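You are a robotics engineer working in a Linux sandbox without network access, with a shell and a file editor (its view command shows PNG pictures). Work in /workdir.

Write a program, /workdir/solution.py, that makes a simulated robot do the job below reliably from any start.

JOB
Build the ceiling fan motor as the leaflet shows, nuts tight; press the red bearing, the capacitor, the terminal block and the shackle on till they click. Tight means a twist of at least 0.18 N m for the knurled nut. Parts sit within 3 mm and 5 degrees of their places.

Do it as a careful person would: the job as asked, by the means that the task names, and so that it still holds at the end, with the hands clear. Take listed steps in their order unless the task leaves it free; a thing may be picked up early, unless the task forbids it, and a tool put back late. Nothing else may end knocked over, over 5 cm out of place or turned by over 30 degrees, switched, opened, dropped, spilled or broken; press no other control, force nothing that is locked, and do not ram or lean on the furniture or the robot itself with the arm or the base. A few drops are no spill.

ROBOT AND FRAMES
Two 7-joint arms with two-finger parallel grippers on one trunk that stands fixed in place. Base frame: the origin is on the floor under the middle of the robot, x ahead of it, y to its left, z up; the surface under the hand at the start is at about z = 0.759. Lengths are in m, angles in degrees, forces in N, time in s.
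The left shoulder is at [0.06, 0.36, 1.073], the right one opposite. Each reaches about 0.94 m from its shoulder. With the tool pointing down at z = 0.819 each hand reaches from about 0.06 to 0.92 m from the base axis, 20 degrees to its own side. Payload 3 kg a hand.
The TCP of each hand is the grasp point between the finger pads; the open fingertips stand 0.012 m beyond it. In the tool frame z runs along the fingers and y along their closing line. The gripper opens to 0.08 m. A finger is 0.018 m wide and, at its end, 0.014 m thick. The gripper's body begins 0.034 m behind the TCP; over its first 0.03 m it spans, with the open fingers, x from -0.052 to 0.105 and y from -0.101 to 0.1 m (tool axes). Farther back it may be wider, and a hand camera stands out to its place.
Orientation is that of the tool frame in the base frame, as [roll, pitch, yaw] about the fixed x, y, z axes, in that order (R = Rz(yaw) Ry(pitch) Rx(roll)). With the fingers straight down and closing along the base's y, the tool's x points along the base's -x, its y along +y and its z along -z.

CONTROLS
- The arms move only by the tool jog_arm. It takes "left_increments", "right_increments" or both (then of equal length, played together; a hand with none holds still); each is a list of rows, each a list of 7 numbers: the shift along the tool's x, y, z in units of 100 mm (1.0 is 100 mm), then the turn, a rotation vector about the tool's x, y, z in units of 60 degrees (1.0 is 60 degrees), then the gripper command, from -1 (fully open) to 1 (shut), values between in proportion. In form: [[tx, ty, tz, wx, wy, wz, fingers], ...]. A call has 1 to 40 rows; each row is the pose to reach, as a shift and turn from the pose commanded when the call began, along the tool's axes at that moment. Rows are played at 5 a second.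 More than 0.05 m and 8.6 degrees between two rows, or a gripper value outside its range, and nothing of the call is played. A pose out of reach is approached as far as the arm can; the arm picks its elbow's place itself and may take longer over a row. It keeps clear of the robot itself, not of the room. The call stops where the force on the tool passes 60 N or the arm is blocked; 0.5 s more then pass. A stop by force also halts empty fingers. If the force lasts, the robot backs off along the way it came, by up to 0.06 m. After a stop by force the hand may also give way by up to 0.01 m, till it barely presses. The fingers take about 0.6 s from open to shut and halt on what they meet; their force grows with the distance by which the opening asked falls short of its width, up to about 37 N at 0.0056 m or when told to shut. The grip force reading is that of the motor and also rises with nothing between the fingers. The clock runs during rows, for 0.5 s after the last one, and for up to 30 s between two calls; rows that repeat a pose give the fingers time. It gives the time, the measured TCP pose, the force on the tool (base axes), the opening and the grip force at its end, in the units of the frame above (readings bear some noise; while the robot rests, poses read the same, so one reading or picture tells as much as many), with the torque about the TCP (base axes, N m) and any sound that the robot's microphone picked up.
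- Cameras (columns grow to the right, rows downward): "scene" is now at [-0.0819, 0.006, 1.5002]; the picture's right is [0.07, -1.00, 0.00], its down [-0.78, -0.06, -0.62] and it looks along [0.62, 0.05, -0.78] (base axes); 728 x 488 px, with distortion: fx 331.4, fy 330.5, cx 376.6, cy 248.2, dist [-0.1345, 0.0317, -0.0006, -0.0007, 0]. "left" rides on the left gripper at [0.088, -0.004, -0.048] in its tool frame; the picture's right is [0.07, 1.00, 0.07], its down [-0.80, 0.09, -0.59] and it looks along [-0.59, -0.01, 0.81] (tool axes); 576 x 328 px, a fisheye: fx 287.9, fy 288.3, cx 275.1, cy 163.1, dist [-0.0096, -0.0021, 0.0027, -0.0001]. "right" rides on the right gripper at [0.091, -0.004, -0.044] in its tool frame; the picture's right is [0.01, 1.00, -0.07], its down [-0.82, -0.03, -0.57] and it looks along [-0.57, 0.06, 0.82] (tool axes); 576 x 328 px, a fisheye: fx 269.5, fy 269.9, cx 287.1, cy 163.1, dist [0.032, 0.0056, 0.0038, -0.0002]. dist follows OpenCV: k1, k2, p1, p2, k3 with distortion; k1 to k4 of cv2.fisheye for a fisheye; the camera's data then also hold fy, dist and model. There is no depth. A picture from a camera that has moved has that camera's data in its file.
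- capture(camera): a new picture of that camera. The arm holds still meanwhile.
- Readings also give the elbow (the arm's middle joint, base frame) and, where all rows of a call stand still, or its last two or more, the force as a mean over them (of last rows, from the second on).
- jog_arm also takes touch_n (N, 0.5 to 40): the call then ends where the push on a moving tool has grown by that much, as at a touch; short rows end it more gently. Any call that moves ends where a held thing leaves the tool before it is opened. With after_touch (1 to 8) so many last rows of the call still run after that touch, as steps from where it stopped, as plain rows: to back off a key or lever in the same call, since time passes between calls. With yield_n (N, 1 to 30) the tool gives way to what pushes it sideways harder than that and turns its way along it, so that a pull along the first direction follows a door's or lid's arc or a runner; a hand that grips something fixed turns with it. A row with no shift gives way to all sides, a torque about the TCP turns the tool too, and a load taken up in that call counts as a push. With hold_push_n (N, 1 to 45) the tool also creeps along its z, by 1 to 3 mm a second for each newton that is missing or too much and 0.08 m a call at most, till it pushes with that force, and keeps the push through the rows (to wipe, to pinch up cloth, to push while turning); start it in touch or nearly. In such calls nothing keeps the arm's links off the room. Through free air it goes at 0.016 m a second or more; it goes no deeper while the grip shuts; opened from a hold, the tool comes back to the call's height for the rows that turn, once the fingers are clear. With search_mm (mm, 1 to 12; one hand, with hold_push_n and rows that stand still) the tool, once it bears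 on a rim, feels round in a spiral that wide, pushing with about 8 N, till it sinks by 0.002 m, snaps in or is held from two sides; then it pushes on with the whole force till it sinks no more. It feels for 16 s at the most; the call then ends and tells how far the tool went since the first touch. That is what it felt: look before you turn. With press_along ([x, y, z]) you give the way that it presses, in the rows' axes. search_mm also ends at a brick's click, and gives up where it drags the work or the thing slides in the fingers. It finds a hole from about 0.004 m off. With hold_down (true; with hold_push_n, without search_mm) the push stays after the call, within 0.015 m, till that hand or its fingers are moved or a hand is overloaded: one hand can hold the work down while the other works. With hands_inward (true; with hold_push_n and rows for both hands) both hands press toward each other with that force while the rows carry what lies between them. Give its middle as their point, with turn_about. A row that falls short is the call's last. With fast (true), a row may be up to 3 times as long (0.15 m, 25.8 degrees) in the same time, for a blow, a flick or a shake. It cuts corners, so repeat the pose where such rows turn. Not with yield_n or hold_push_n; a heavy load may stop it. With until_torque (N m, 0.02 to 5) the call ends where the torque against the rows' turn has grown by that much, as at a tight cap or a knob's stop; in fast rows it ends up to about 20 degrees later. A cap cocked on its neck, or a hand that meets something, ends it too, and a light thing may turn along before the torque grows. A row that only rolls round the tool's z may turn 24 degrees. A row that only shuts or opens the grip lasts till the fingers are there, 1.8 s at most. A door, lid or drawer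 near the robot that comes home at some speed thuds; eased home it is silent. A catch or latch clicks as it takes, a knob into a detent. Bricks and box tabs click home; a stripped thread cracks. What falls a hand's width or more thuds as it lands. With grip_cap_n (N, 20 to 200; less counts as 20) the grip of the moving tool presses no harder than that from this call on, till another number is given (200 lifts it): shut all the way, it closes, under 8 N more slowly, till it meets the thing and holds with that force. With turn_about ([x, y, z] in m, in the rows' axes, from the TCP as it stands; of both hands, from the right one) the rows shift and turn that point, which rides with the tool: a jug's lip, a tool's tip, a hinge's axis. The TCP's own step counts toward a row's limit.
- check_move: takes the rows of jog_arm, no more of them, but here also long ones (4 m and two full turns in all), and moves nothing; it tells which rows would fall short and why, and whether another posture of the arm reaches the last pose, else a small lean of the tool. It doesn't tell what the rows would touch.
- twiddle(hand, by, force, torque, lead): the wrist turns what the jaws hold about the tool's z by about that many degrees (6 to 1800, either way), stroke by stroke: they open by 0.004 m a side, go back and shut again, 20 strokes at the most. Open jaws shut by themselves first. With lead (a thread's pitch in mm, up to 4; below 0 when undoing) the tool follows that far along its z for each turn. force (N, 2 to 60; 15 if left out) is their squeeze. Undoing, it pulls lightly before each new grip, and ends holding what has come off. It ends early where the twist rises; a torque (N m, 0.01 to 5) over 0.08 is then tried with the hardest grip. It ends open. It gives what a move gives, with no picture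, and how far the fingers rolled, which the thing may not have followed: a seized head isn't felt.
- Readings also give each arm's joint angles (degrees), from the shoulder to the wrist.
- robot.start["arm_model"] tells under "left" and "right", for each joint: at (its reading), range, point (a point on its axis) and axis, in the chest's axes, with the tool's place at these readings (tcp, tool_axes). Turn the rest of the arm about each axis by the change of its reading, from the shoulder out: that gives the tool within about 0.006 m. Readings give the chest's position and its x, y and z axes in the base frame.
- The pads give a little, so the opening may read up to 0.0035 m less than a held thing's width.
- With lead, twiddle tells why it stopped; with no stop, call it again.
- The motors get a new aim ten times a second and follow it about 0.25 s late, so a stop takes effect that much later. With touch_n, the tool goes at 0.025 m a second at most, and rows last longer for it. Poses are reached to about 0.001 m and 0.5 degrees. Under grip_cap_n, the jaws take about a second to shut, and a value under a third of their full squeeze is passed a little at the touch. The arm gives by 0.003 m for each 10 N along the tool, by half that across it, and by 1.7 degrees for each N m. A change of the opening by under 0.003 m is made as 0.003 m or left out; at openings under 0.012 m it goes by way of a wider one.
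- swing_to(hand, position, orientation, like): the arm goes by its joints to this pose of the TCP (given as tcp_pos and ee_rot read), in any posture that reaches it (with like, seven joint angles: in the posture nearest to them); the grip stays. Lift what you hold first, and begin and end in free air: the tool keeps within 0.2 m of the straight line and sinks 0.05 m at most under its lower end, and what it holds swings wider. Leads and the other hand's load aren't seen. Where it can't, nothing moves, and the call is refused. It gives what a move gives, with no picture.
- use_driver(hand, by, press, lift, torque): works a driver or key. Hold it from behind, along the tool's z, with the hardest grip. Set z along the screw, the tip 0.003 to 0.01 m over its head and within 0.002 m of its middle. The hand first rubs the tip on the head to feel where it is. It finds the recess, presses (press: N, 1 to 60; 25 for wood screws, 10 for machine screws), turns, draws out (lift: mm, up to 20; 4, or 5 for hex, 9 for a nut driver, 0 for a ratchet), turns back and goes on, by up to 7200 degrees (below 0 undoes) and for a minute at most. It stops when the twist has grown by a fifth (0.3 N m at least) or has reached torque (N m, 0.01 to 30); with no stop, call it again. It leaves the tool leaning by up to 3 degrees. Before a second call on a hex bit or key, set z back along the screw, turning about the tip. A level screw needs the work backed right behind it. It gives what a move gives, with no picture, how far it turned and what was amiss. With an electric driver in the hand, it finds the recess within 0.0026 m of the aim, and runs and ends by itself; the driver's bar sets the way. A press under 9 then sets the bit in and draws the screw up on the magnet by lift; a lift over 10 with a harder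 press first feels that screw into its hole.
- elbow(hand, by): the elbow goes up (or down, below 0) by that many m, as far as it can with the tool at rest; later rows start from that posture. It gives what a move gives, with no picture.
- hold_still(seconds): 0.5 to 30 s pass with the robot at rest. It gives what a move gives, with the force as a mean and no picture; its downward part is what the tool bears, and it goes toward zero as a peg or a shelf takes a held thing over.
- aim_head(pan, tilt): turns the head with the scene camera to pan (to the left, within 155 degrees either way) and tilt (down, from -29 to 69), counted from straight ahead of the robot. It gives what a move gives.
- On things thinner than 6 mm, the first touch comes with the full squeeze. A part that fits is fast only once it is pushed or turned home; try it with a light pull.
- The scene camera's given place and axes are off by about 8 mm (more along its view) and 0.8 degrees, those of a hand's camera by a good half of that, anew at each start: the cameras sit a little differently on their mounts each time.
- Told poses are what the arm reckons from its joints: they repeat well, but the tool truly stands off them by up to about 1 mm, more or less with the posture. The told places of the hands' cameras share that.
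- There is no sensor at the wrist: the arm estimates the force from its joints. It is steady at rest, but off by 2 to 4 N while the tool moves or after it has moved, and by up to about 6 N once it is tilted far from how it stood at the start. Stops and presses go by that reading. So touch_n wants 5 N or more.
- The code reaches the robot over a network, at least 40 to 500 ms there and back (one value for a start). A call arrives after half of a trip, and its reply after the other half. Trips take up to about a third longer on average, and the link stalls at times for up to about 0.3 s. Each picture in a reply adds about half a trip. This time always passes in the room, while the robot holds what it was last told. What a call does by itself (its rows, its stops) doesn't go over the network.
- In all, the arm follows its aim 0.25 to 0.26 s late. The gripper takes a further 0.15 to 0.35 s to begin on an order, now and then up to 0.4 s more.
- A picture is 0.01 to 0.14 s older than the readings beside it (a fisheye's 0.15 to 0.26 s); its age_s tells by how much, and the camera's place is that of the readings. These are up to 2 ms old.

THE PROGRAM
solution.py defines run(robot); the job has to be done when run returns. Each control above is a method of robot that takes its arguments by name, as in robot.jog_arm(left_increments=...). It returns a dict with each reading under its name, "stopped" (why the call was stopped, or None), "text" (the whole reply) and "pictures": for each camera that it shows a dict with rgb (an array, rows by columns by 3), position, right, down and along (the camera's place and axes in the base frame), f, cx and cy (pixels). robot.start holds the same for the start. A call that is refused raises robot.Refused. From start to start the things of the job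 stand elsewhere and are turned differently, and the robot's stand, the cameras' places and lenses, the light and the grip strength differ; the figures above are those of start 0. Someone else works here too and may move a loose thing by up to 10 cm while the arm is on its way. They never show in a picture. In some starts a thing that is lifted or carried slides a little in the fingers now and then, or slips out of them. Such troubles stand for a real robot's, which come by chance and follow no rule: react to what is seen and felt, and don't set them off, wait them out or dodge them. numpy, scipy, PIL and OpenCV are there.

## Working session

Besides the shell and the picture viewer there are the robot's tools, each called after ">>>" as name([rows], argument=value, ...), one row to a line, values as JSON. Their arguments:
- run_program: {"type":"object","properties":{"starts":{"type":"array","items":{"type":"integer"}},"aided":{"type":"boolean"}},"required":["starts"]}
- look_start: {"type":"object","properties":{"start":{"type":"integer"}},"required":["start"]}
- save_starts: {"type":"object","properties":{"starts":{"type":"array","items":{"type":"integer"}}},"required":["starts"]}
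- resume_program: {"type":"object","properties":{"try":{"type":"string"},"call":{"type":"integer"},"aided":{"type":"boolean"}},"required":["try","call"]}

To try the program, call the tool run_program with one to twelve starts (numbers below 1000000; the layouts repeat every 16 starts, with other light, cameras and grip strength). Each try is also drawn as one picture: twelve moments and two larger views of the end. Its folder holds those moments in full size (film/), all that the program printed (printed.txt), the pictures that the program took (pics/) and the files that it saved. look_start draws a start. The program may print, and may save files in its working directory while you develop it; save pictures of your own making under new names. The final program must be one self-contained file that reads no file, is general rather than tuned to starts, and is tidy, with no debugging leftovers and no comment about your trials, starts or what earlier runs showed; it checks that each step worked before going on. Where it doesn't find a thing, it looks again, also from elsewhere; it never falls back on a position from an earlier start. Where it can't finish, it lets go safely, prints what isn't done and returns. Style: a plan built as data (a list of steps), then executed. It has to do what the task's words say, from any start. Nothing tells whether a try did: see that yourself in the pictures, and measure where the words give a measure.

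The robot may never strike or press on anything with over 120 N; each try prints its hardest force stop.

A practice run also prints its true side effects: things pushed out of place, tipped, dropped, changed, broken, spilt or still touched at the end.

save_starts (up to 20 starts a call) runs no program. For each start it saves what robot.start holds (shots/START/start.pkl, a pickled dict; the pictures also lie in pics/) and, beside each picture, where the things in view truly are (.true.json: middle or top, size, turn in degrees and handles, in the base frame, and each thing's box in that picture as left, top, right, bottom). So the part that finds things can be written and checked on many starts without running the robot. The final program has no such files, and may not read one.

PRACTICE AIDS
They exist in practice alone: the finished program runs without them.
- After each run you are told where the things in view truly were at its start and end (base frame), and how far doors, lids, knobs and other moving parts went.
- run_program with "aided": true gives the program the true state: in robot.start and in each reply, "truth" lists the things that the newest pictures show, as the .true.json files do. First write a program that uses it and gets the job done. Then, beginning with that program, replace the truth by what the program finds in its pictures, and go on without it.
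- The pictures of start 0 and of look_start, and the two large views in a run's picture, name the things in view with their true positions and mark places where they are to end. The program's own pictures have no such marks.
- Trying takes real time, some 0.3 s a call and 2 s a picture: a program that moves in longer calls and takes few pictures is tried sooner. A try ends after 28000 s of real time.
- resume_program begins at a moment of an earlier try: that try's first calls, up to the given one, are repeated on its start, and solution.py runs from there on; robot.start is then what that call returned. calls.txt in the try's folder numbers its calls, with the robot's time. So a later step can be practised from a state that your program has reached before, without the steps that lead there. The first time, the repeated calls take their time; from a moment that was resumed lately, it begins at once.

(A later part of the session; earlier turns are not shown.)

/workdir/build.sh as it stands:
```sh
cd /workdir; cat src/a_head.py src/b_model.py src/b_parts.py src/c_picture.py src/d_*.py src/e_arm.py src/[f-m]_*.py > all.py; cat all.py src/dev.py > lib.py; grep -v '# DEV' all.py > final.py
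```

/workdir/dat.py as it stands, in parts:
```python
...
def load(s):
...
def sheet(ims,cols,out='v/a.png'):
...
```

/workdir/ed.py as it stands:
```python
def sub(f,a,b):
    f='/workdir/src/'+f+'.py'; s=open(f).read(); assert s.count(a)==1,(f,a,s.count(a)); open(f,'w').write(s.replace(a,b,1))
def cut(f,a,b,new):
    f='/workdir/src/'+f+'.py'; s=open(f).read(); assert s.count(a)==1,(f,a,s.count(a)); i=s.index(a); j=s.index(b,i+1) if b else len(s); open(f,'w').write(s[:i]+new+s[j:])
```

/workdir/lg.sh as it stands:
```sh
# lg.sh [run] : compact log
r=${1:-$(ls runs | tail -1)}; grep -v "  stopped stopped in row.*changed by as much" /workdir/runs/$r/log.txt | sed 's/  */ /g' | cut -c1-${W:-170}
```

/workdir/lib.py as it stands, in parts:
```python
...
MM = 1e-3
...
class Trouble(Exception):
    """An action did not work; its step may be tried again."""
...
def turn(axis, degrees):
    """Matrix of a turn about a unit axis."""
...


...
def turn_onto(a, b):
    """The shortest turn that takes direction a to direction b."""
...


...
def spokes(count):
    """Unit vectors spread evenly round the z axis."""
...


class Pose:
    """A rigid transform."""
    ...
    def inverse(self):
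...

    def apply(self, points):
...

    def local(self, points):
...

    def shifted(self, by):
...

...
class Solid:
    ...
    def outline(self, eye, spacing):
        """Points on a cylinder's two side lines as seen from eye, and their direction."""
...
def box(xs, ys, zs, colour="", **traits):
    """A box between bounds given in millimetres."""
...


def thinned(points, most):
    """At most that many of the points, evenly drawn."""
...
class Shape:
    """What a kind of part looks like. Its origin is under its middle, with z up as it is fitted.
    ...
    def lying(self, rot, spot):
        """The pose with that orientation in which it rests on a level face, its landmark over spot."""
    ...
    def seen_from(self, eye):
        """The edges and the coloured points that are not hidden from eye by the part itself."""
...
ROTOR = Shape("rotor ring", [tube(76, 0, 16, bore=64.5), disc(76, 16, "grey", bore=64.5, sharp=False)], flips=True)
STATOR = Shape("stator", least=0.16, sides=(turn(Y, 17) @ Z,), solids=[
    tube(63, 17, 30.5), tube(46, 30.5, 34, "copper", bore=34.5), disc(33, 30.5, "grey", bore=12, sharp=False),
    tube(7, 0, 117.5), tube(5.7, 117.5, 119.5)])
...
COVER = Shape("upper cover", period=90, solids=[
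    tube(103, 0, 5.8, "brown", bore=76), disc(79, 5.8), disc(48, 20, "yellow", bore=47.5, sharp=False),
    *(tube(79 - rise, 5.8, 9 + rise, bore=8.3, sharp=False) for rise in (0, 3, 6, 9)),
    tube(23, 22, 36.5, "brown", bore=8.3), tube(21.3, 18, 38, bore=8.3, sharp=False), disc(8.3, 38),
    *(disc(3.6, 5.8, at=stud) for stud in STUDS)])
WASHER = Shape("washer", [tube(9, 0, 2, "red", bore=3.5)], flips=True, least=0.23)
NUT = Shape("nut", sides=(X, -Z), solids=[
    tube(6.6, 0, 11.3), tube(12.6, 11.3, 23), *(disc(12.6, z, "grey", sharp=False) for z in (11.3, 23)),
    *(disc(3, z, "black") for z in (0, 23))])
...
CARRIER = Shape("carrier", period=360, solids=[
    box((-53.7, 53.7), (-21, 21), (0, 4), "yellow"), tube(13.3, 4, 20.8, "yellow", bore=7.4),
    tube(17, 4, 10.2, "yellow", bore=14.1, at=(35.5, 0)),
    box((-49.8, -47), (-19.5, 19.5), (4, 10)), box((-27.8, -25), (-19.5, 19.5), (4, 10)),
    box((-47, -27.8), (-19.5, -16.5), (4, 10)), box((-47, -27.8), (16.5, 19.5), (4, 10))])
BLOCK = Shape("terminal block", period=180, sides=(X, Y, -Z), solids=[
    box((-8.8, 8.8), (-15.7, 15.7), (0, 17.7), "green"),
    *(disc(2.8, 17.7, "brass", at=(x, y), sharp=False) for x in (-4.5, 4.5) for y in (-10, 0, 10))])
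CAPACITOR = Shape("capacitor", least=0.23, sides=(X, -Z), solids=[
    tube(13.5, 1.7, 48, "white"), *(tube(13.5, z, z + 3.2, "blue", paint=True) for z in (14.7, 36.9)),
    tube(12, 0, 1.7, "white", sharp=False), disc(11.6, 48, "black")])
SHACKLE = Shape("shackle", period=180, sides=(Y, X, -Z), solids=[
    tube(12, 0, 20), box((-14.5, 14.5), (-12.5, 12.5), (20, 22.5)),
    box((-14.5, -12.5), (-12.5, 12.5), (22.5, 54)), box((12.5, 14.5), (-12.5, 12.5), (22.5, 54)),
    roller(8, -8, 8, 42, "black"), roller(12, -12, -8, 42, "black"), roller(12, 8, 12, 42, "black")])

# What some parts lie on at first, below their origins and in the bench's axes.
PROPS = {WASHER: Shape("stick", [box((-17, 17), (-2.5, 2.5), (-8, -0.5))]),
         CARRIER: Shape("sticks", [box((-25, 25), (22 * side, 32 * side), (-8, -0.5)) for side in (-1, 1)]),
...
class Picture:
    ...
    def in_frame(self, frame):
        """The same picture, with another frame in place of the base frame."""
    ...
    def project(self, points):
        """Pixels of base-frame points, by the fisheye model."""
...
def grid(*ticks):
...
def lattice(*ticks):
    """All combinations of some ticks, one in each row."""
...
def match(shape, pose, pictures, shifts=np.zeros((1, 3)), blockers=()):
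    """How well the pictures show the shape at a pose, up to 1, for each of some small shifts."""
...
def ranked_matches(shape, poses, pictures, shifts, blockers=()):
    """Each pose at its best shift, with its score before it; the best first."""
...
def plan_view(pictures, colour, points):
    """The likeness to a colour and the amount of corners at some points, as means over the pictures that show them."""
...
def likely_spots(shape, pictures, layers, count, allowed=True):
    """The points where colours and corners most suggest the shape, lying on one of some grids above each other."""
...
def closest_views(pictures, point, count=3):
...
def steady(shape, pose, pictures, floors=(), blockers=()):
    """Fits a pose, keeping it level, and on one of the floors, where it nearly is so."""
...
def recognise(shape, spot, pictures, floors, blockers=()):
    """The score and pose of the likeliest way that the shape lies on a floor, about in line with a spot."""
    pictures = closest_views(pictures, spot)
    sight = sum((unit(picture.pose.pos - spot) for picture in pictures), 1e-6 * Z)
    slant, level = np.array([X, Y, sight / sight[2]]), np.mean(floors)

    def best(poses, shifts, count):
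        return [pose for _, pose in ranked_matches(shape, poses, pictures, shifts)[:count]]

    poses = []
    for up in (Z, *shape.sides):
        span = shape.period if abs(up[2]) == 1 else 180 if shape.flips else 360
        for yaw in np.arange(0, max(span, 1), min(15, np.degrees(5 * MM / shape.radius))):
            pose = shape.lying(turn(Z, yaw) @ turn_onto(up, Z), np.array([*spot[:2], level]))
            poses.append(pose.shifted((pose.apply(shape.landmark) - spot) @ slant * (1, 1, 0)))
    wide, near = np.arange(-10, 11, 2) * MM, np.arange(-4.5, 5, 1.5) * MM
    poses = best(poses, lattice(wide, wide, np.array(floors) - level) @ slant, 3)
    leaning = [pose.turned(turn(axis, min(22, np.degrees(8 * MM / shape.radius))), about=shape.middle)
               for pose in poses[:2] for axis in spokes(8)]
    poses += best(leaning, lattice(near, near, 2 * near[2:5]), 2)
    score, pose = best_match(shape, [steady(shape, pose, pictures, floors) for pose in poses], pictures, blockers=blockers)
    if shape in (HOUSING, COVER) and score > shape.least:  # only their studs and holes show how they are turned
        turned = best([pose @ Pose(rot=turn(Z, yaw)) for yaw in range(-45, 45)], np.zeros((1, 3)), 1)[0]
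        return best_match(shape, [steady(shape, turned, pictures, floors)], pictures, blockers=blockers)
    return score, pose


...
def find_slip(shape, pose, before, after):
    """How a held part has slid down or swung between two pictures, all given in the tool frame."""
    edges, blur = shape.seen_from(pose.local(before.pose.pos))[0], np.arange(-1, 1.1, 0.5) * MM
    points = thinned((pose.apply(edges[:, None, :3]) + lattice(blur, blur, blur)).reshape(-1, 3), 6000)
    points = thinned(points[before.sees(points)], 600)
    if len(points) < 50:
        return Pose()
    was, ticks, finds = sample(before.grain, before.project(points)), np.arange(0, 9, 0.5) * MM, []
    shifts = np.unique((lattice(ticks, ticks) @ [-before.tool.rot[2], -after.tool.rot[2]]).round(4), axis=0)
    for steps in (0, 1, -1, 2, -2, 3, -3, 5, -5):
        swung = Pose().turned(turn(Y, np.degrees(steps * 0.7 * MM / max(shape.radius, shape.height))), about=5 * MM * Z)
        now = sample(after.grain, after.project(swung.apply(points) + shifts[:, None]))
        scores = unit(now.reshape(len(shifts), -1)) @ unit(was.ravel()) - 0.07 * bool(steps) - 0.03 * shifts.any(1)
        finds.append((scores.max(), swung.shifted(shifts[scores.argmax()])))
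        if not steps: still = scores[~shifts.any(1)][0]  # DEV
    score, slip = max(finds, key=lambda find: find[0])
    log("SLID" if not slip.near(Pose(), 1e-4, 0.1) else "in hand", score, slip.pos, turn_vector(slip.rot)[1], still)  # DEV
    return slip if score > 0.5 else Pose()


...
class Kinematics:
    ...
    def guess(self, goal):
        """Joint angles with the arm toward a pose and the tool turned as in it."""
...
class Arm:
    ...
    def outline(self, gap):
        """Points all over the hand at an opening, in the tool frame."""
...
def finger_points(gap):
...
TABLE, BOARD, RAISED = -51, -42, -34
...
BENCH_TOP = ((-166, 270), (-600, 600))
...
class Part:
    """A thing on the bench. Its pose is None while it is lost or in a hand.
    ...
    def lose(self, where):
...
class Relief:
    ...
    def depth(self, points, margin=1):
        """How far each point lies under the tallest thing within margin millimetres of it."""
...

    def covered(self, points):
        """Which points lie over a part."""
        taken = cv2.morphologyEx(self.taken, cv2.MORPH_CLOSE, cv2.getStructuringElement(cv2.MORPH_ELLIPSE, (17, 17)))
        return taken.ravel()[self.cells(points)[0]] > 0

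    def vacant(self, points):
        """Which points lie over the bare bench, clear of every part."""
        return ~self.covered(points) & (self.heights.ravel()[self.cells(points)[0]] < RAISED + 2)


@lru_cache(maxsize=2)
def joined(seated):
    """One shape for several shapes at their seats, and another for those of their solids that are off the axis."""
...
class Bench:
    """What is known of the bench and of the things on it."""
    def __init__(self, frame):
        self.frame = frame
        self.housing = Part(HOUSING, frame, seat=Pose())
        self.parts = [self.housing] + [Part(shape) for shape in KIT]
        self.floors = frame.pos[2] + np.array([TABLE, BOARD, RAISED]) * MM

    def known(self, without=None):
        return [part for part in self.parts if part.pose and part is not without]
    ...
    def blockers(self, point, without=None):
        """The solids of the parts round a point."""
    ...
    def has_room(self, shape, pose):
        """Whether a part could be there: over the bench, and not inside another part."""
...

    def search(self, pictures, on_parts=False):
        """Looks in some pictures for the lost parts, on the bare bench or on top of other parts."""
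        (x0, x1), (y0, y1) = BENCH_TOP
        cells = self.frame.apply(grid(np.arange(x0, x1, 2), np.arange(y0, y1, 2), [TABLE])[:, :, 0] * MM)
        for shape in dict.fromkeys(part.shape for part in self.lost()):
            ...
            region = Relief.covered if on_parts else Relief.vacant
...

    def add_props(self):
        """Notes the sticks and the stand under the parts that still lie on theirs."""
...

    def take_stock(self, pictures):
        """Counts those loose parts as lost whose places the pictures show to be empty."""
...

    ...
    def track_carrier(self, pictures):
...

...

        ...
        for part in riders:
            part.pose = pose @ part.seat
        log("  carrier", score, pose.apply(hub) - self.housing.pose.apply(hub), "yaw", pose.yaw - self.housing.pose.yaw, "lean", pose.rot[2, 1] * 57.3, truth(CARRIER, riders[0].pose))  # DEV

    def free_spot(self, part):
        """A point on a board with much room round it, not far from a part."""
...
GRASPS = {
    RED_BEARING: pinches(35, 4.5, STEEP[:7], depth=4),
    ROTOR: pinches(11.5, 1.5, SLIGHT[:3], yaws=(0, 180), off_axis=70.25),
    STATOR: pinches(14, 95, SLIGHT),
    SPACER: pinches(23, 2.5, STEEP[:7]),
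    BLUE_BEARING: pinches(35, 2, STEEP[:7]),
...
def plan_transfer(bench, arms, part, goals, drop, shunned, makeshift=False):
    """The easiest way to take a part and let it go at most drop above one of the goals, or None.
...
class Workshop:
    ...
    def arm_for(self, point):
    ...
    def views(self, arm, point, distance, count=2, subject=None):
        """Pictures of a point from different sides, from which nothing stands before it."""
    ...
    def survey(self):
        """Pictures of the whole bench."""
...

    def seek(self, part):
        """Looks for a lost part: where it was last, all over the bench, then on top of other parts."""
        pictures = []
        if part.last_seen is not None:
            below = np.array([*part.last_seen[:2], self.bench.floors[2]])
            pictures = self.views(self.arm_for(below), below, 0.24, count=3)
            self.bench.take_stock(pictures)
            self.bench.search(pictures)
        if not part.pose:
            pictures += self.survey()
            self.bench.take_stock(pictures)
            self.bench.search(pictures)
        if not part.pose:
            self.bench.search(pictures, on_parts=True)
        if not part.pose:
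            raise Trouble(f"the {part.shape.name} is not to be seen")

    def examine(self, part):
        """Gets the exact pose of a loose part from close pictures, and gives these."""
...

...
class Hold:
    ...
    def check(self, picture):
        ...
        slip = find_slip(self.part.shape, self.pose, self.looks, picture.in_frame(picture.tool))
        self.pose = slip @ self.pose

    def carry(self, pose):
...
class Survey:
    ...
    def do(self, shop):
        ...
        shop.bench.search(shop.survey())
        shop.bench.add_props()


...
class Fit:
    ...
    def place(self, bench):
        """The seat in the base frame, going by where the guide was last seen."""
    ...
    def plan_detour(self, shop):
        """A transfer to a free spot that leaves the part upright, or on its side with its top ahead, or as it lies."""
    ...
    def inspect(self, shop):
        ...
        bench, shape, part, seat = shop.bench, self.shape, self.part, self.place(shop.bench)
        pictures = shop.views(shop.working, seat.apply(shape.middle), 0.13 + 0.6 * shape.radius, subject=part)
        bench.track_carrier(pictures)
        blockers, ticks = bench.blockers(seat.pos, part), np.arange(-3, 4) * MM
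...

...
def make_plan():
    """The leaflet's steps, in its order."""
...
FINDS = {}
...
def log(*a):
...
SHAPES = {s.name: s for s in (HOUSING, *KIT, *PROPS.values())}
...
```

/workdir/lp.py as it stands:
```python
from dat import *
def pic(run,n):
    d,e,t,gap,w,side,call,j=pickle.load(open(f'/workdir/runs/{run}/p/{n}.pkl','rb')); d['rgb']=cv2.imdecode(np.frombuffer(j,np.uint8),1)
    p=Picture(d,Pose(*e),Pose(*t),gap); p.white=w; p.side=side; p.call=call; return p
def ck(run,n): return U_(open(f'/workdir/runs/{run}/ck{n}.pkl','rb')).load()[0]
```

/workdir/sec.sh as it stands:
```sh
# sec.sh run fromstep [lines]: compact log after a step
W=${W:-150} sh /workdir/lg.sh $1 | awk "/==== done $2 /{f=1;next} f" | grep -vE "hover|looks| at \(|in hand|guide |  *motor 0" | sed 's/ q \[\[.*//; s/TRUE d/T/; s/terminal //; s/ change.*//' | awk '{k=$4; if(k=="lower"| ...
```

```bash
cd /workdir && cat > t37.py <<'E'
from lp import *
import re,lib,collections
R=collections.defaultdict(list)
for r in sys.argv[1:]:
    for l in open(f'runs/{r}/log.txt'):
        m=re.search(r'examine (.*?) [\d.]+ \((.*?)\) tilt (\S+) yaw (\S+)',l)
        if m: sh=SHAPES[m[1]]; pose=Pose(np.array(m[2].split(),float)*MM-sh.middle,turn(Z,float(m[4])))
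        m=re.search(r'p(\d+) gripped',l)
        if m: a=int(m[1])+1
        m=re.search(r'p(\d+) (SLID|in hand)',l)
        if m:
            p,q=pic(r,a),pic(r,int(m[1])); o=[]; lib.log=lambda *a:o.append(a)
            h=p.tool.inverse()@pose; h=h.shifted(-h.apply(sh.middle)[1]*Y*(sh is not ROTOR)); P,Q=p.in_frame(p.tool),q.in_frame(q.tool)
            s=find_slip(sh,h,P,Q); o=o[0]
            t=np.arange(-1,1.1,.5)*MM; L=lattice(t,t,t)
            m0=match(sh,h,[P],L).max(); m1=match(sh,(s or Pose())@h,[Q],L).max()
            R[sh.name].append((o[1],m1/max(m0,1e-3),m0))
for k,v in R.items():
    v=np.array(v); i=np.argsort(v[:,0])
    print(k,len(v),'slip lowest',v[i[:4],0].round(2),'ratio of those',v[i[:4],1].round(2),'median',np.median(v,0).round(2),'lowest ratios',np.sort(v[:,1])[:3].round(2))
E
OMP_NUM_THREADS=1 python t37.py $(ls runs | grep -E '^03[78]'); cat /tmp/f.txt | cut -c1-200
```

```text
red bearing 21 slip lowest [0.79 0.79 0.82 0.82] ratio of those [1.04 0.23 1.04 0.96] median [0.87 1.   0.69] lowest ratios [0.23 0.9  0.94]
rotor ring 20 slip lowest [0.63 0.69 0.71 0.77] ratio of those [0.63 1.05 0.7  1.06] median [0.82 1.02 0.41] lowest ratios [0.63 0.7  0.85]
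stator 21 slip lowest [0.34 0.51 0.74 0.75] ratio of those [0.58 1.11 1.16 1.09] median [0.79 1.09 0.39] lowest ratios [0.58 0.73 0.86]
brass spacer 17 slip lowest [0.61 0.63 0.63 0.65] ratio of those [0.8  0.66 0.67 0.86] median [0.7  0.85 0.61] lowest ratios [0.66 0.67 0.7 ]
blue bearing 19 slip lowest [0.4  0.72 0.75 0.76] ratio of those [1.75 0.7  0.91 0.97] median [0.81 0.85 0.74] lowest ratios [0.7  0.74 0.76]
upper cover 15 slip lowest [0.74 0.75 0.77 0.8 ] ratio of those [0.72 1.08 0.96 0.91] median [0.82 0.94 0.54] lowest ratios [0.72 0.78 0.8 ]
collar 11 slip lowest [0.56 0.57 0.6  0.61] ratio of those [0.97 0.92 0.96 1.36] median [0.65 0.91 0.58] lowest ratios [0.71 0.76 0.8 ]
carrier 11 slip lowest [0.6  0.64 0.74 0.79] ratio of those [0.67 0.98 0.85 1.06] median [0.82 0.89 0.59] lowest ratios [0.67 0.76 0.84]
terminal block 12 slip lowest [0.36 0.43 0.54 0.57] ratio of those [0.56 0.66 0.93 0.58] median [0.67 0.84 0.62] lowest ratios [0.56 0.58 0.66]
capacitor 22 slip lowest [0.29 0.73 0.79 0.83] ratio of those [0.15 1.27 1.25 1.13] median [0.87 1.16 0.38] lowest ratios [0.15 0.69 0.98]
shackle 1 slip lowest [0.81] ratio of those [0.91] median [0.81 0.91 0.52] lowest ratios [0.91]
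washer 6 slip lowest [0.64 0.65 0.67 0.72] ratio of those [1.12 0.91 1.1  1.08] median [0.69 1.07 0.44] lowest ratios [0.88 0.91 1.06]
nut 4 slip lowest [0.37 0.59 0.64 0.67] ratio of those [0.96 0.69 0.97 0.97] median [0.61 0.96 0.27] lowest ratios [0.69 0.96 0.97]
```

```bash
cd /workdir && for s in 16 22 23 25; do echo == $s; W=170 sh sec.sh 038_start$s 2 9; done; cat t5.py; pgrep -f t5.py
```

```text
== 16
 179 338 p46 examine rotor ring 0.67 (568.7 -258.6 775.9) tilt 0.00 yaw -0.84
 179 338 p46 plan rotor ring right cost 1.39 pitch 0.00 open 28.50 yaws -295.31 -295.32 tilts 0.00 0.00 rise 5.50
 185 351 p47 gripped True 11.20 11.50 (0.3 0.3 0.4)
 189 356 p48 stopped stopped in row 7 (right hand): the held thing left the tool; the commanded pose is now the measured one (485.3 -141.7 862.2) (0.1 -0.9 0.6)
 189 356 p48 TROUBLE lay in the rotor ring the right arm did not get through (stopped in row 7 (right hand): the held thing left the tool; the commanded pose is now the m
 195 366 p50 inspect 0.06 0.10 (-0.5 0.0 -8.5) tilt 0.47 yaw -0.19 T[69.0, -163.9, -26.4] yaw -95.0 tilt 0 z [0.768, 0.784]
 204 384 p53 found rotor ring (543.7 -200.1 775.9) tilt 0.00 [0.63, 0.04, 0.05, 0.05, 0.07, 0.03]
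 210 396 p55 examine rotor ring 0.72 (543.6 -200.4 775.9) tilt 0.00 yaw -0.23
 210 396 p55 plan rotor ring right cost 1.31 pitch 0.00 open 28.50 yaws -295.31 -295.20 tilts 0.00 0.00 rise 5.50
== 22
 200 293 p54 examine rotor ring 0.76 (560.3 -183.0 774.5) tilt 0.00 yaw -0.74
 200 293 p54 plan rotor ring right cost 1.47 pitch 0.00 open 28.50 yaws -290.57 -284.25 tilts 0.00 0.00 rise 5.50
 208 305 p55 gripped True 11.40 11.50 (-0.0 -0.3 0.1)
 212 310 p56 stopped stopped in row 11 (right hand): the held thing left the tool; the commanded pose is now the measured one (414.8 -22.2 860.3) (-1.6 1.2 -1.1)
 212 310 p56 TROUBLE lay in the rotor ring the right arm did not get through (stopped in row 11 (right hand): the held thing left the tool; the commanded pose is now the 
 218 316 p58 inspect 0.06 0.12 (0.3 2.5 -8.1) tilt 0.69 yaw -0.15 T[62.8, -108.2, -0.4] yaw -102.0 tilt 22 z [0.754, 0.849]
 271 378 p75 TROUBLE lay in the rotor ring the rotor ring is not to be seen ['attempt', 'do', 'fetch', 'examine', 'seek']
 277 388 p77 inspect 0.08 0.10 (5.7 0.4 8.6) tilt 5.93 yaw -0.24 T[57.5, -108.6, -17.0] yaw -102.0 tilt 22 z [0.754, 0.849]
 332 454 p94 TROUBLE lay in the rotor ring the rotor ring is not to be seen ['attempt', 'do', 'fetch', 'examine', 'seek']
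== 23
 170 255 p45 examine rotor ring 0.64 (555.4 -267.4 767.1) tilt 0.00 yaw -0.52
 170 255 p45 plan rotor ring right cost 2.22 pitch 0.00 open 28.50 yaws -345.62 -315.47 tilts 0.00 0.00 rise 5.50
 176 266 p46 gripped False 28.90 11.50 (-0.1 0.3 20.1)
 178 268 p46 TROUBLE lay in the rotor ring the fingers missed the rotor ring ['attempt', 'do', 'fetch', 'take']
 186 277 p48 examine rotor ring 0.66 (555.5 -267.3 767.1) tilt 0.00 yaw -0.98
 186 277 p48 plan rotor ring right cost 4.11 pitch 15.00 open 28.50 yaws -305.62 -305.47 tilts 15.00 15.00 rise 5.50
 193 294 p49 gripped True 11.20 11.50 (-0.7 0.3 0.2)
 202 305 p51 lower 7 (0.0 -0.5 1.1) F (-1.1 -1.4 0.7) 
 212 317 p53 inspect 0.84 0.84 (-0.3 -0.9 -0.4) tilt 0.20 yaw 0.16 T[-0.3, -0.2, 0.3] yaw -92.0 tilt 0 z [0.794, 0.81]
== 25
 171 270 p45 examine rotor ring 0.70 (598.4 -232.0 785.0) tilt 0.00 yaw 0.06
 171 270 p45 plan rotor ring right cost 2.46 pitch 0.00 open 28.50 yaws -284.24 -264.83 tilts 0.00 0.00 rise 5.50
 177 284 p46 gripped True 10.60 11.50 (-0.5 -0.6 -0.3)
 191 303 p48 lower 7 (-0.2 0.5 2.5) F (-0.5 -1.1 -2.8) 
 193 305 p48 stopped stopped in row 1 (right hand): the force on the tool passed its limit at 60 N (the readings are from after the stop); the commanded pose is now the m
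 201 316 p50 inspect 0.80 0.83 (-0.6 -0.3 -0.5) tilt 0.42 yaw -0.28 T[-0.1, -1.0, 0.6] yaw -77.0 tilt 0 z [0.812, 0.828]
 201 316 p50 ==== done 3 lay in the rotor ring
 208 328 p52 examine stator 0.25 (589.5 -405.3 836.1) tilt 9.87 yaw 117.18
 208 328 p52 TROUBLE stand the stator in the bearing there is no way to grip the stator ['attempt', 'do', 'fetch', 'plan_detour']
from t4 import *
import sys,time
res={}
for s in map(int,sys.argv[2:]):
    P,B,T=load(s); t0=time.time(); W=[p for p in P if p.tag=='wide']
    b=Bench(B); b.search(W); out=[]
    for nm,sh in NAMES.items():
        def lab(p):
            d=[np.linalg.norm(p.apply(sh.middle)-t['centre']) for t in T if t['name']==nm]
            return '?' if not d else '*' if min(d)<.0025 else '~' if min(d)<.012 else 'x'
        f=sorted(FINDS[sh.name],key=lambda f:-f[0]); n=4 if sh in(NUT,WASHER) else 1
        got=''.join(lab(p.pose) if p.pose else '-' for p in b.parts if p.shape is sh)
        out.append('%s%s%02d/%02d'%(sh.name[:3],got,f[n-1][0]*100 if len(f)>=n else 0,f[n][0]*100 if len(f)>n else 0))
    print('%2d'%s,' '.join(out),'%.0fs'%(time.time()-t0),flush=True); res[s]=[(p.shape.name,p.pose) for p in b.parts]
pickle.dump(res,open(sys.argv[1],'wb'))
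908
909
```

```bash
cd /workdir && cat /tmp/f.txt | cut -c1-200; sed -n '/^class Picture/,/^def find_mount/p' src/c_picture.py | grep -vE '^\s*$' | sed -n '1,200p' | grep -A14 -E 'def (likeness|sees|shows|overlooks)' | head -60
```

```text
 0 rot*79/08 sta*38/07 bra*50/40 blu*73/25 upp*74/04 was****45/15 col*67/33 car*61/07 red*60/13 nut****63/19 cap*45/13 ter?51/28 sha?44/40 38s
 1 rot*70/09 sta*36/05 bra*67/32 blu*73/11 upp*73/05 was****42/11 col*44/22 car*57/06 red*56/12 nut****54/23 cap*35/11 ter*46/18 sha?28/22 39s
 2 rot*76/10 sta*39/04 bra*46/35 blu*75/23 upp*59/05 was****37/19 col*70/44 car*64/06 red*69/10 nut~***56/23 cap?42/42 ter?55/23 sha?44/30 37s
 3 rot*82/13 sta*38/06 bra*64/42 blu*77/18 upp*57/05 was****44/18 col*63/25 car*65/06 red*60/12 nut***~54/25 cap*41/27 ter?53/28 sha?40/27 37s
 4 rot*74/11 sta*33/08 bra*64/42 blu*78/20 upp~67/02 was****48/13 col*68/23 car*62/08 red*52/14 nut****58/22 cap-20/18 ter?57/22 sha?40/30 36s
 5 rot*76/09 sta*28/06 bra*65/44 blu*75/10 upp*63/06 was~*~~35/22 col*63/24 car*60/06 red*61/08 nut**~*49/48 cap*30/14 ter?49/19 sha?41/27 40s
 6 rot*79/11 sta*40/05 bra*51/31 blu*76/18 upp*47/05 was~*~*37/16 col*69/38 car*63/05 red*58/10 nut-***27/20 cap?50/50 ter?55/17 sha?46/38 49s
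 7 rot*75/13 sta*33/05 bra*48/37 blu*73/22 upp*67/04 was****38/19 col*66/22 car*55/09 red*58/14 nut****55/18 cap*37/37 ter*48/24 sha*39/22 38s
 8 rot~72/14 sta*34/07 bra*57/47 blu*77/22 upp*70/05 was~***45/20 col*57/21 car*59/07 red*67/13 nut****62/23 cap-21/12 ter?53/17 sha?43/21 36s
 9 rot*79/09 sta*38/06 bra*53/39 blu*75/21 upp*67/06 was****53/17 col*70/27 car*59/05 red*61/16 nut****56/15 cap*51/51 ter?60/27 sha?46/30 37s
10 rot*71/11 sta*29/07 bra*65/28 blu*71/23 upp*65/03 was***x38/21 col*58/25 car*56/15 red*57/39 nut****37/25 cap?56/23 ter?46/46 sha?38/32 34s
11 rot*77/15 sta*41/09 bra*76/34 blu*77/18 upp*75/05 was****50/15 col*71/22 car*62/09 red*66/12 nut***~48/25 cap*52/36 ter?51/25 sha?45/31 34s
12 rot*75/11 sta*37/05 bra*63/41 blu*74/25 upp*57/04 was****47/20 col*68/27 car*52/07 red*66/12 nut****35/22 cap?47/35 ter?55/29 sha?43/29 36s
13 rot*76/13 sta*31/07 bra*43/38 blu*71/22 upp*65/05 was****55/09 col*61/36 car*50/05 red*46/14 nut****48/16 cap?36/35 ter?47/18 sha?34/32 38s
14 rot*71/12 sta*30/05 bra*58/32 blu*74/19 upp*73/05 was~~*~52/18 col*66/29 car*56/06 red*65/15 nut****54/27 cap?52/12 ter?53/21 sha?44/27 42s
15 rot*77/16 sta*34/07 bra*62/37 blu*74/00 upp*53/05 was****43/17 col*74/24 car*57/06 red*64/15 nut****50/28 cap?25/14 ter?49/23 sha?47/25 40s
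    def shows(self, pixels):
        """Which pixels lie inside the picture."""
        return sample(self.inside, pixels) > 0.99
    def overlooks(self, points):
        """Which points are near enough, and seen steeply enough, to make out a small thing there."""
        rays = self.pose.pos - points
        lengths = np.linalg.norm(rays, axis=-1)
        return (lengths < 0.45) & (rays[..., 2] > 0.5 * lengths)
    def sees(self, points, blockers=()):
        """Which points lie inside the picture, hidden neither by a finger nor by a blocker."""
        seen = self.shows(self.project(points))
        for solid in self.fingers:
            seen &= ~solid.hides(points, self.pose.pos, 1 * MM)
        for solid in blockers:
            seen &= ~solid.hides(points, self.pose.pos, -0.8 * MM)
        return seen
    def edge_pixels(self, points, tangents):
        """Pixels of edge points, and the edges' unit normals in the picture."""
        pixels = self.project(points)
        along = unit(self.project(points + 0.1 * MM * tangents) - pixels)
        return pixels, along[..., ::-1] * (1, -1)
    @cached_property
    def inside(self):
--
    def likeness(self, colour, pixels):
        """How well pixels match a named colour, from 0 to 1."""
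        if colour not in self._likeness:
            hue, saturation, value = self.tones()
            middle, width, saturations, values = COLOURS[colour]
            match = np.clip(2 - 2 * np.abs(wrap(hue - middle)) / width, 0, 1)
            match = match * np.interp(saturation, saturations, (0, 1, 1, 0)) * np.interp(value, values, (0, 1, 1, 0))
            self._likeness[colour] = packed(match)
        return sample(self._likeness[colour], pixels)
def find_mount_error(pictures):
```

```bash
cd /workdir && cat t4.py | head -30; cat > t43.py <<'E'
from t4 import *
import sys,time
res={**pickle.load(open('v0.pkl','rb')),**pickle.load(open('v1.pkl','rb'))}
ims=[]
for s in map(int,sys.argv[1:]):
    P,B,T=load(s); W=[p for p in P if p.tag=='wide']
    b=Bench(B)
    for p,(n,pose) in zip(b.parts,res[s]): p.pose=pose if p.shape not in (CAPACITOR,SHACKLE) else None
    b.search(W)
    for sh in (CAPACITOR,SHACKLE):
        f=sorted(FINDS[sh.name],key=lambda f:-f[0])[:3]
        print(s,sh.name,[(round(a,2),(B.local(p.apply(sh.middle))*1000).round().astype(int).tolist(),round(p.tilt)) for a,p in f])
    t=[t for t in T if t['name']=='can capacitor']
    if t:
        c=np.array(t[0]['centre']); print('  true',(B.local(c)*1000).round(), 'at truth', recognise(CAPACITOR,c,W,b.floors)[0], recognise(CAPACITOR,c+.008*Z,W,b.floors)[0])
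        for p in closest_views(W,c):
            u,v=p.project(c).astype(int); im=cv2.copyMakeBorder(p.rgb,50,50,50,50,0)[v:v+100,u:u+100]; ims.append(cv2.resize(im,None,fx=2,fy=2))
sheet(ims,6)
E
OMP_NUM_THREADS=1 python t43.py 4 8 5 0 13 1 | sed 's/np.float64//g'
```

```text
from dat import *
import collections
NAMES={'rotor ring':ROTOR,'rewound stator':STATOR,'brass spacer':SPACER,'blue sealed bearing':BLUE_BEARING,'upper motor cover':COVER,'red fibre washer':WASHER,'black nylon collar':COLLAR,'capacitor carrier':CARRIER,'red sealed bearing':RED_BEARING,'knurled nut':NUT,'can capacitor':CAPACITOR,'terminal block':BLOCK,'hanging shackle':SHACKLE}
if __name__=='__main__':
  st=collections.defaultdict(list)
  def add(key,p,pts):
    s=p.sees(pts)
    if s.mean()>.7 and np.linalg.norm(pts.mean(0)-p.pose.pos)<.33: st[key].append(np.array([t[tuple(np.int32(np.round(p.project(pts[s]))).T[::-1])] for t in p.tones]).T)
  for s in range(16):
    P,B,T=load(s); P=[p for p in P if p.tag in('wide','near')]
    items=[(NAMES[t['name']],Pose([*t['centre'][:2],t['foot_top_z'][0]],turn(Z,t['yaw']))) for t in T if t['tilt']==0 and t['name'] in NAMES]+[(HOUSING,B)]
    for p in P:
        for sh,pose in items:
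            for c,pts in sh.seen_from(pose.local(p.pose.pos))[1].items(): add((c,sh.name),p,pose.apply(pts))
        add(('bg','wood'),p,B.apply(grid(np.arange(-.1,.18,.01),[-.135],[-.042]).reshape(-1,3)))
        add(('bg','pink'),p,B.apply(grid(np.arange(-.1,.18,.01),[-.52],[-.051]).reshape(-1,3)))
        add(('bg','dark'),p,B.apply(grid([-.14],np.arange(.0,.2,.01),[-.051]).reshape(-1,3)))
  for k in sorted(st):
    a=np.vstack(st[k]); h=a[:,0] if k[0] in('blue','green') else wrap(a[:,0]); q=(5,25,50,75,95)
    print(k,np.percentile(h,q).round().astype(int),(np.percentile(a[:,1],q)*100).astype(int),(np.percentile(a[:,2],q)*100).astype(int))
4 capacitor [((0.2), [-83, -436, -30], 157), ((0.18), [157, 593, -41], 62), ((0.14), [-131, 67, -32], 166)]
4 shackle [((0.41), [24, -396, -29], 90), ((0.3), [-43, -373, -22], 76), ((0.26), [67, 98, -35], 85)]
8 capacitor [((0.47), [-112, -431, -29], 90), ((0.21), [-109, -433, -24], 160), ((0.1), [-45, -433, -7], 166)]
8 shackle [((0.43), [-24, -431, -29], 90), ((0.22), [126, 50, -29], 90), ((0.21), [-127, 153, -42], 66)]
5 capacitor [((0.31), [-79, -320, -18], 0), ((0.15), [141, 582, -34], 47), ((0.12), [-173, 526, -20], 159)]
5 shackle [((0.42), [-5, -346, -29], 90), ((0.28), [-53, -451, -39], 78), ((0.22), [-55, -449, -30], 92)]
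  true [ -79. -320.  -17.] at truth 0.3070353323096146 0.3071188711744985
0 capacitor [((0.45), [-23, -328, -29], 90), ((0.13), [-124, 175, -29], 163), ((0.12), [-130, 215, -17], 167)]
0 shackle [((0.45), [14, -434, -29], 90), ((0.4), [152, 85, -30], 95), ((0.26), [-57, -478, -37], 74)]
  true [ -23. -328.  -29.] at truth 0.39282414921973957 0.3928607828858412
13 capacitor [((0.36), [-23, -407, -27], 90), ((0.35), [-22, -408, -29], 90), ((0.16), [-137, 90, -34], 156)]
13 shackle [((0.35), [-123, -413, -29], 90), ((0.33), [111, -14, -35], 135), ((0.22), [8, -463, -27], 96)]
1 capacitor [((0.35), [78, -545, -38], 90), ((0.11), [-59, -397, -27], 159), ((0.09), [136, 532, -29], 116)]
1 shackle [((0.29), [-48, -409, -29], 90), ((0.23), [146, 100, -25], 99), ((0.22), [78, 128, -41], 86)]
  true [  76. -544.  -38.] at truth 0.3548958623940128 0.35475176170235584
```

View /workdir/v/a.png

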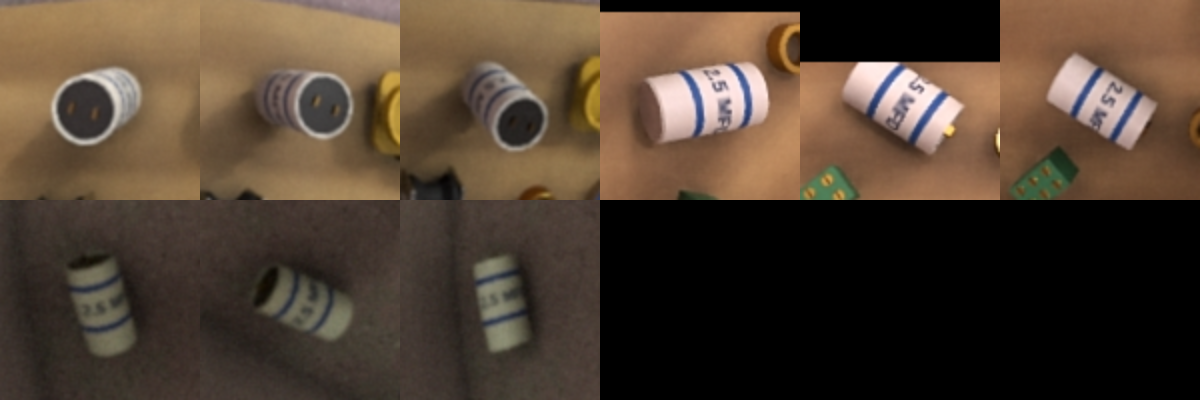

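```bash
cd /workdir && cat > e1.py <<'E'
from ed import *
# rests
sub('b_model','''    @cached_property
    def spacing(self):''','''    def rests(self, step):
        """The orientations in which it may lie on a level face, turned in steps of so many degrees."""
        spans = {up: self.period if abs(up[2]) == 1 else 180 if self.flips else 360 for up in map(tuple, (Z, *self.sides))}
        return [turn(Z, yaw) @ turn_onto(np.array(up), Z) for up, span in spans.items() for yaw in np.arange(0, span or 1, step)]

    @cached_property
    def spacing(self):''')
cut('d_wide','''    poses = []
    for up in (Z, *shape.sides):''','    poses = best(poses, lattice(wide','''    poses = [shape.lying(rot, np.array([*spot[:2], level])) for rot in shape.rests(min(15, np.degrees(5 * MM / shape.radius)))]
    poses = [pose.shifted((pose.apply(shape.landmark) - spot) @ slant * (1, 1, 0)) for pose in poses]
    reach = 16 if shape.height > 40 * MM else 10
    wide, near = np.arange(-reach, reach + 1, 2) * MM, np.arange(-4.5, 5, 1.5) * MM
''')
cut('f_bench','    def search(self','    def take_stock','''    def search(self, pictures):
        """Looks in some pictures for lost parts that lie on the bare bench."""
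        (x0, x1), (y0, y1) = BENCH_TOP
        cells = self.frame.apply(grid(np.arange(x0, x1, 2), np.arange(y0, y1, 2), [TABLE])[:, :, 0] * MM)
        layers = [cells, cells + (BOARD - TABLE) * MM * Z]
        for shape in dict.fromkeys(part.shape for part in self.lost()):
            lost, relief = [part for part in self.lost() if part.shape is shape], self.relief()
            spots = likely_spots(shape, pictures, layers, len(lost) + 5, relief.vacant(cells))
            finds = [recognise(shape, spot, pictures, self.floors, self.blockers(spot)) for spot in spots]
            FINDS[shape.name] = finds  # DEV
            for score, pose in sorted(finds, key=lambda find: self.doubt(find[1].apply(shape.middle)) - find[0]):
                if lost and score > shape.least and self.has_room(shape, pose) and relief.vacant(pose.apply(shape.middle)):
                    self.note(lost.pop(), pose)
                    relief = self.relief()
                    log("found", shape.name, pose.apply(shape.middle), "tilt", pose.tilt, [round(float(f[0]), 2) for f in finds])  # DEV

    def doubt(self, point):
        """What to take off the score of a find in a place where closer looks have shown nothing."""
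        return 0.1 * sum(np.linalg.norm(point - other) < 20 * MM for other in self.mirages)

    def rummage(self, part, pictures):
        """Looks for a lost part on and against the things round where it fell, at any slant at which it may rest."""
        shape, relief, guesses = part.shape, self.relief(), []
        pitch, step = max(5 * MM, shape.radius / 8), min(20, np.degrees(10 * MM / shape.radius))
        ticks = np.arange(-0.12, 0.12, pitch)
        places, skin = part.last_seen + lattice(ticks, ticks, [0]), thinned(shape.skin, 120) - shape.middle
        slants = [turn(axis, k * step) for k in range(int(41 / step) + 1) for axis in spokes(6 * k or 1)]
        for rest in shape.rests(step):
            rises = np.array([relief.depth(places[:, None] + skin @ (slant @ rest).T).max(1) for slant in slants])
            colour, patch = next(iter(shape.seen_from(rest[2])[1].items()))
            for slant, rise, low in zip(slants, rises, rises < rises.min(0) + pitch / 2):
                middles = (places + np.outer(rise, Z))[low]
                points = middles[:, None] + (thinned(patch, 24) - shape.middle) @ (slant @ rest).T
                guesses += zip(plan_view(pictures, colour, points)[0].mean(1), middles, itertools.repeat(slant @ rest))
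            guesses = sorted(guesses, key=lambda guess: -guess[0])[:400]
        poses, near = [Pose(middle - rot @ shape.middle, rot) for _, middle, rot in guesses], np.arange(-4, 5, 2) * MM
        finds = ranked_matches(shape, poses, pictures, lattice(near, near, 1.5 * near))[:12]
        poses = [steady(shape, pose, pictures) for _, pose in finds]
        finds = [(match(shape, pose, pictures, blockers=self.blockers(pose.pos))[0], pose) for pose in poses
                 if self.has_room(shape, pose)]
        score, pose = max(finds, key=lambda find: find[0], default=(0, None))
        log("rummaged", shape.name, score, pose and pose.apply(shape.middle), pose and pose.tilt, len(finds))  # DEV
        if score > shape.least:
            self.note(part, pose)

    def note(self, part, pose):
        """Notes a loose part's pose, and the stick or stand under it if it still lies on that."""
        part.pose, prop = pose, PROPS.get(part.shape)
        if prop and pose.tilt < 10 and abs(pose.pos[2] - self.floors[1 if part.shape is STATOR else 2]) < 4 * MM:
            self.parts = [p for p in self.parts if p.shape is not prop or np.linalg.norm(p.pose.pos - pose.pos) > 15 * MM]
            self.parts.append(Part(prop, Pose(pose.pos, self.frame.rot)))

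''')
cut('f_bench','    def covered(self','@lru_cache(maxsize=2)','''    def vacant(self, points):
        """Which points lie over the bare bench, clear of every part."""
        taken = cv2.morphologyEx(self.taken, cv2.MORPH_CLOSE, cv2.getStructuringElement(cv2.MORPH_ELLIPSE, (17, 17)))
        return ((taken == 0) & (self.heights < RAISED + 2)).ravel()[self.cells(points)[0]]


''')
sub('f_bench','''np.array([TABLE, BOARD, RAISED]) * MM
''','''np.array([TABLE, BOARD, RAISED]) * MM
        self.mirages = []
''')
sub('j_steps','''        shop.bench.add_props()
''','')
cut('h_shop','    def seek(self','    def examine','''    def seek(self, part):
        """Looks for a lost part where it was last, and then all over the bench."""
        pictures = []
        if part.last_seen is not None:
            below = np.array([*part.last_seen[:2], self.bench.floors[2]])
            pictures = self.views(self.arm_for(below), below, 0.24, count=3)
            self.bench.take_stock(pictures)
            self.bench.search(pictures)
        if pictures and not part.pose:
            self.bench.rummage(part, pictures)
        if not part.pose:
            pictures += self.survey()
            self.bench.take_stock(pictures)
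            self.bench.search(pictures)
        if not part.pose:
            raise Trouble(f"the {part.shape.name} is not to be seen")

''')
sub('h_shop','''                part.pose = pose
                self.bench.take_stock(pictures)
            else:
''','''                self.bench.note(part, pose)
                self.bench.take_stock(pictures)
            else:
                self.bench.mirages.append(part.middle)
''')
sub('b_parts','''# What some parts lie on at first, below their origins and in the bench's axes.
PROPS = {WASHER: Shape("stick", [box((-17, 17), (-2.5, 2.5), (-8, -0.5))]),''','''# The room taken by what some parts lie on at first, below their origins and in the bench's axes.
PROPS = {WASHER: Shape("stick", [box((-17, 17), (-6.5, 6.5), (-8, -0.5))]),''')
# in-hand check
sub('d_wide','''    """How a held part has slid down or swung between two pictures, all given in the tool frame."""''','''    """How a held part has slid down or swung between two pictures, all in the tool frame; None if it has moved more."""''')
sub('d_wide','''    return slip if score > 0.5 else Pose()
''','''    if score > 0.5:
        return slip
    first, last = (match(shape, pose, [picture], lattice(blur, blur, blur)).max() for picture in (before, after))
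    return Pose() if last > 0.4 * first else None
''')
sub('i_hold','''        self.pose = slip @ self.pose
''','''        if not slip:
            raise Trouble(f"the {self.part.shape.name} has shifted in the fingers")
        self.pose = slip @ self.pose
''')
sub('j_steps','''        pictures = shop.views(shop.working, seat.apply(shape.middle), 0.13 + 0.6 * shape.radius, subject=part)
''','''        midway = seat.apply(shape.middle + 0.4 * self.lead * MM * Z * (self.press_gap is not None))
        pictures = shop.views(shop.working, midway, 0.13 + 0.6 * shape.radius + 0.2 * self.lead * MM, subject=part)
''')
E
PYTHONPATH=. python e1.py; ./build.sh; cat > t44.py <<'E'
from lp import *
import resource
run='038_start22'
shop=ck(run,2); b=shop.bench; b.mirages=[]
part=[p for p in b.parts if p.shape is ROTOR][0]
P=[pic(run,n) for n in (59,60,61)]
part.lose(P[0].pose.apply(.24*Z)); print(part.last_seen)
t=time.time(); b.search(P); print(part.pose and part.middle, time.time()-t)
part.lose(part.last_seen)
t=time.time(); b.rummage(part,P); print(time.time()-t)
for sh in (CARRIER,NUT,SHACKLE,BLOCK,WASHER,STATOR,COVER,CAPACITOR):
    q=[p for p in b.parts if p.shape is sh][0]; old=q.pose; q.lose(part.last_seen)
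    t=time.time(); b.rummage(q,P); print(round(time.time()-t),resource.getrusage(0).ru_maxrss//1000); q.pose=old
print(plan_transfer(b,shop.arms,part,[b.frame],9*MM,[]) is None)
f=make_plan()[2]; f.part=part; f.plan_detour(shop)
sheet([p.rgb for p in P],3)
E
V=1 OMP_NUM_THREADS=1 python t44.py
```

```text
[ 0.48243427 -0.04108937  0.77453295]
None 0.6829092502593994
   0    0 p0 rummaged rotor ring 0.71 (489.1 -88.1 801.3) 21.69 12
1.9138576984405518
   0    0 p0 rummaged carrier 0.16 (361.3 -167.0 778.6) 8.20 11
16 167
   0    0 p0 rummaged nut 0.04 (565.9 -36.8 767.5) 45.87 12
9 179Traceback (most recent call last):
  File "/workdir/t44.py", line 13, in <module>
    t=time.time(); b.rummage(q,P); print(round(time.time()-t),resource.getrusage(0).ru_maxrss//1000); q.pose=old
                   ~~~~~~~~~^^^^^
  File "/workdir/lib.py", line 1162, in rummage
    colour, patch = next(iter(shape.seen_from(rest[2])[1].items()))
                    ~~~~^^^^^^^^^^^^^^^^^^^^^^^^^^^^^^^^^^^^^^^^^^^
StopIteration
```

View /workdir/v/a.png

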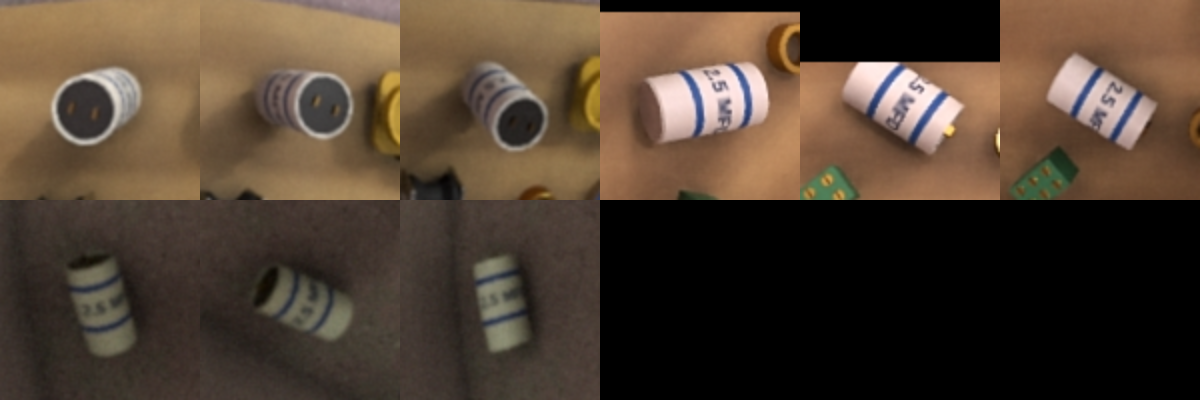

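```bash
cd /workdir && cat > e1.py <<'E'
from ed import *
sub('f_bench','next(iter(shape.seen_from(rest[2])[1].items()))','next(iter((shape.seen_from(rest[2])[1] or shape.patches).items()))')
E
PYTHONPATH=. python e1.py; ./build.sh; sed -i 's/for sh in (CARRIER,NUT,/for sh in (/' t44.py; cat > t45.py <<'E'
from lp import *
import lib
run='038_start16'
shop=ck(run,19); b=shop.bench; b.mirages=[]
part=[p for p in b.parts if p.shape is CAPACITOR][0]
P=[pic(run,n) for n in (240,241,242)]
part.lose(P[0].pose.apply(.24*Z)); print(part.last_seen)
b.rummage(part,P)
ims=[p.rgb for p in P]
run='038_start24'
shop=ck(run,9); b=shop.bench; b.mirages=[]
part=[p for p in b.parts if p.shape is WASHER and not p.seat][1]
part.pose=Pose(np.array([502.6,324.7,763.5])*MM,b.frame.rot); print(b.floors)
f=make_plan()[9]; f.part=part
print(plan_transfer(b,shop.arms,part,[f.place(b)],12*MM,[]))
g=GRASPS[WASHER][-1]; tool=part.pose@g.tool
print(b.relief(part).depth(tool.apply(finger_points(g.width))).max(), b.relief().depth(tool.apply(shop.arms[1].outline(.035)),6).max())
import time; time.sleep(60)
sheet(ims+[pic('038_start22',n).rgb for n in (59,60,61)],3)
E
V=1 OMP_NUM_THREADS=1 python t44.py > /tmp/a.txt 2>&1 & V=1 OMP_NUM_THREADS=1 python t45.py; wait; cat /tmp/a.txt
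```

```text
[ 0.47307563 -0.06958063  0.77675918]
   0    0 p0 rummaged capacitor 0.06 (349.0 -96.6 786.1) 115.85 12
[0.75453994 0.76353994 0.77153994]
None
-0.0007600621033210971 -0.0007600621033210971
[ 0.48243427 -0.04108937  0.77453295]
None 0.67299485206604
   0    0 p0 rummaged rotor ring 0.71 (489.1 -88.1 801.3) 21.69 12
1.7825415134429932
   0    0 p0 rummaged shackle 0.13 (523.0 -70.1 789.4) 131.97 12
17 174
   0    0 p0 rummaged terminal block 0.11 (533.3 55.9 809.1) 122.24 11
17 180
   0    0 p0 rummaged washer 0.40 (481.6 60.3 816.9) 43.99 2
1 180
   0    0 p0 rummaged stator 0.04 (397.4 -163.1 839.8) 54.93 12
15 180
   0    0 p0 rummaged upper cover 0.04 (425.5 17.1 844.0) 10.71 11
8 180
   0    0 p0 rummaged capacitor 0.04 (572.7 -39.4 791.1) 37.26 12
8 180
   0    0 p0 plan rotor ring right cost 2.46 pitch 0.00 open 28.50 yaws -239.38 -260.57 tilts 21.69 0.00 rise 0.00
False
   0    0 p0 plan rotor ring right cost 2.88 pitch 0.00 open 28.50 yaws -239.38 -280.00 tilts 21.69 0.00 rise 0.00
```

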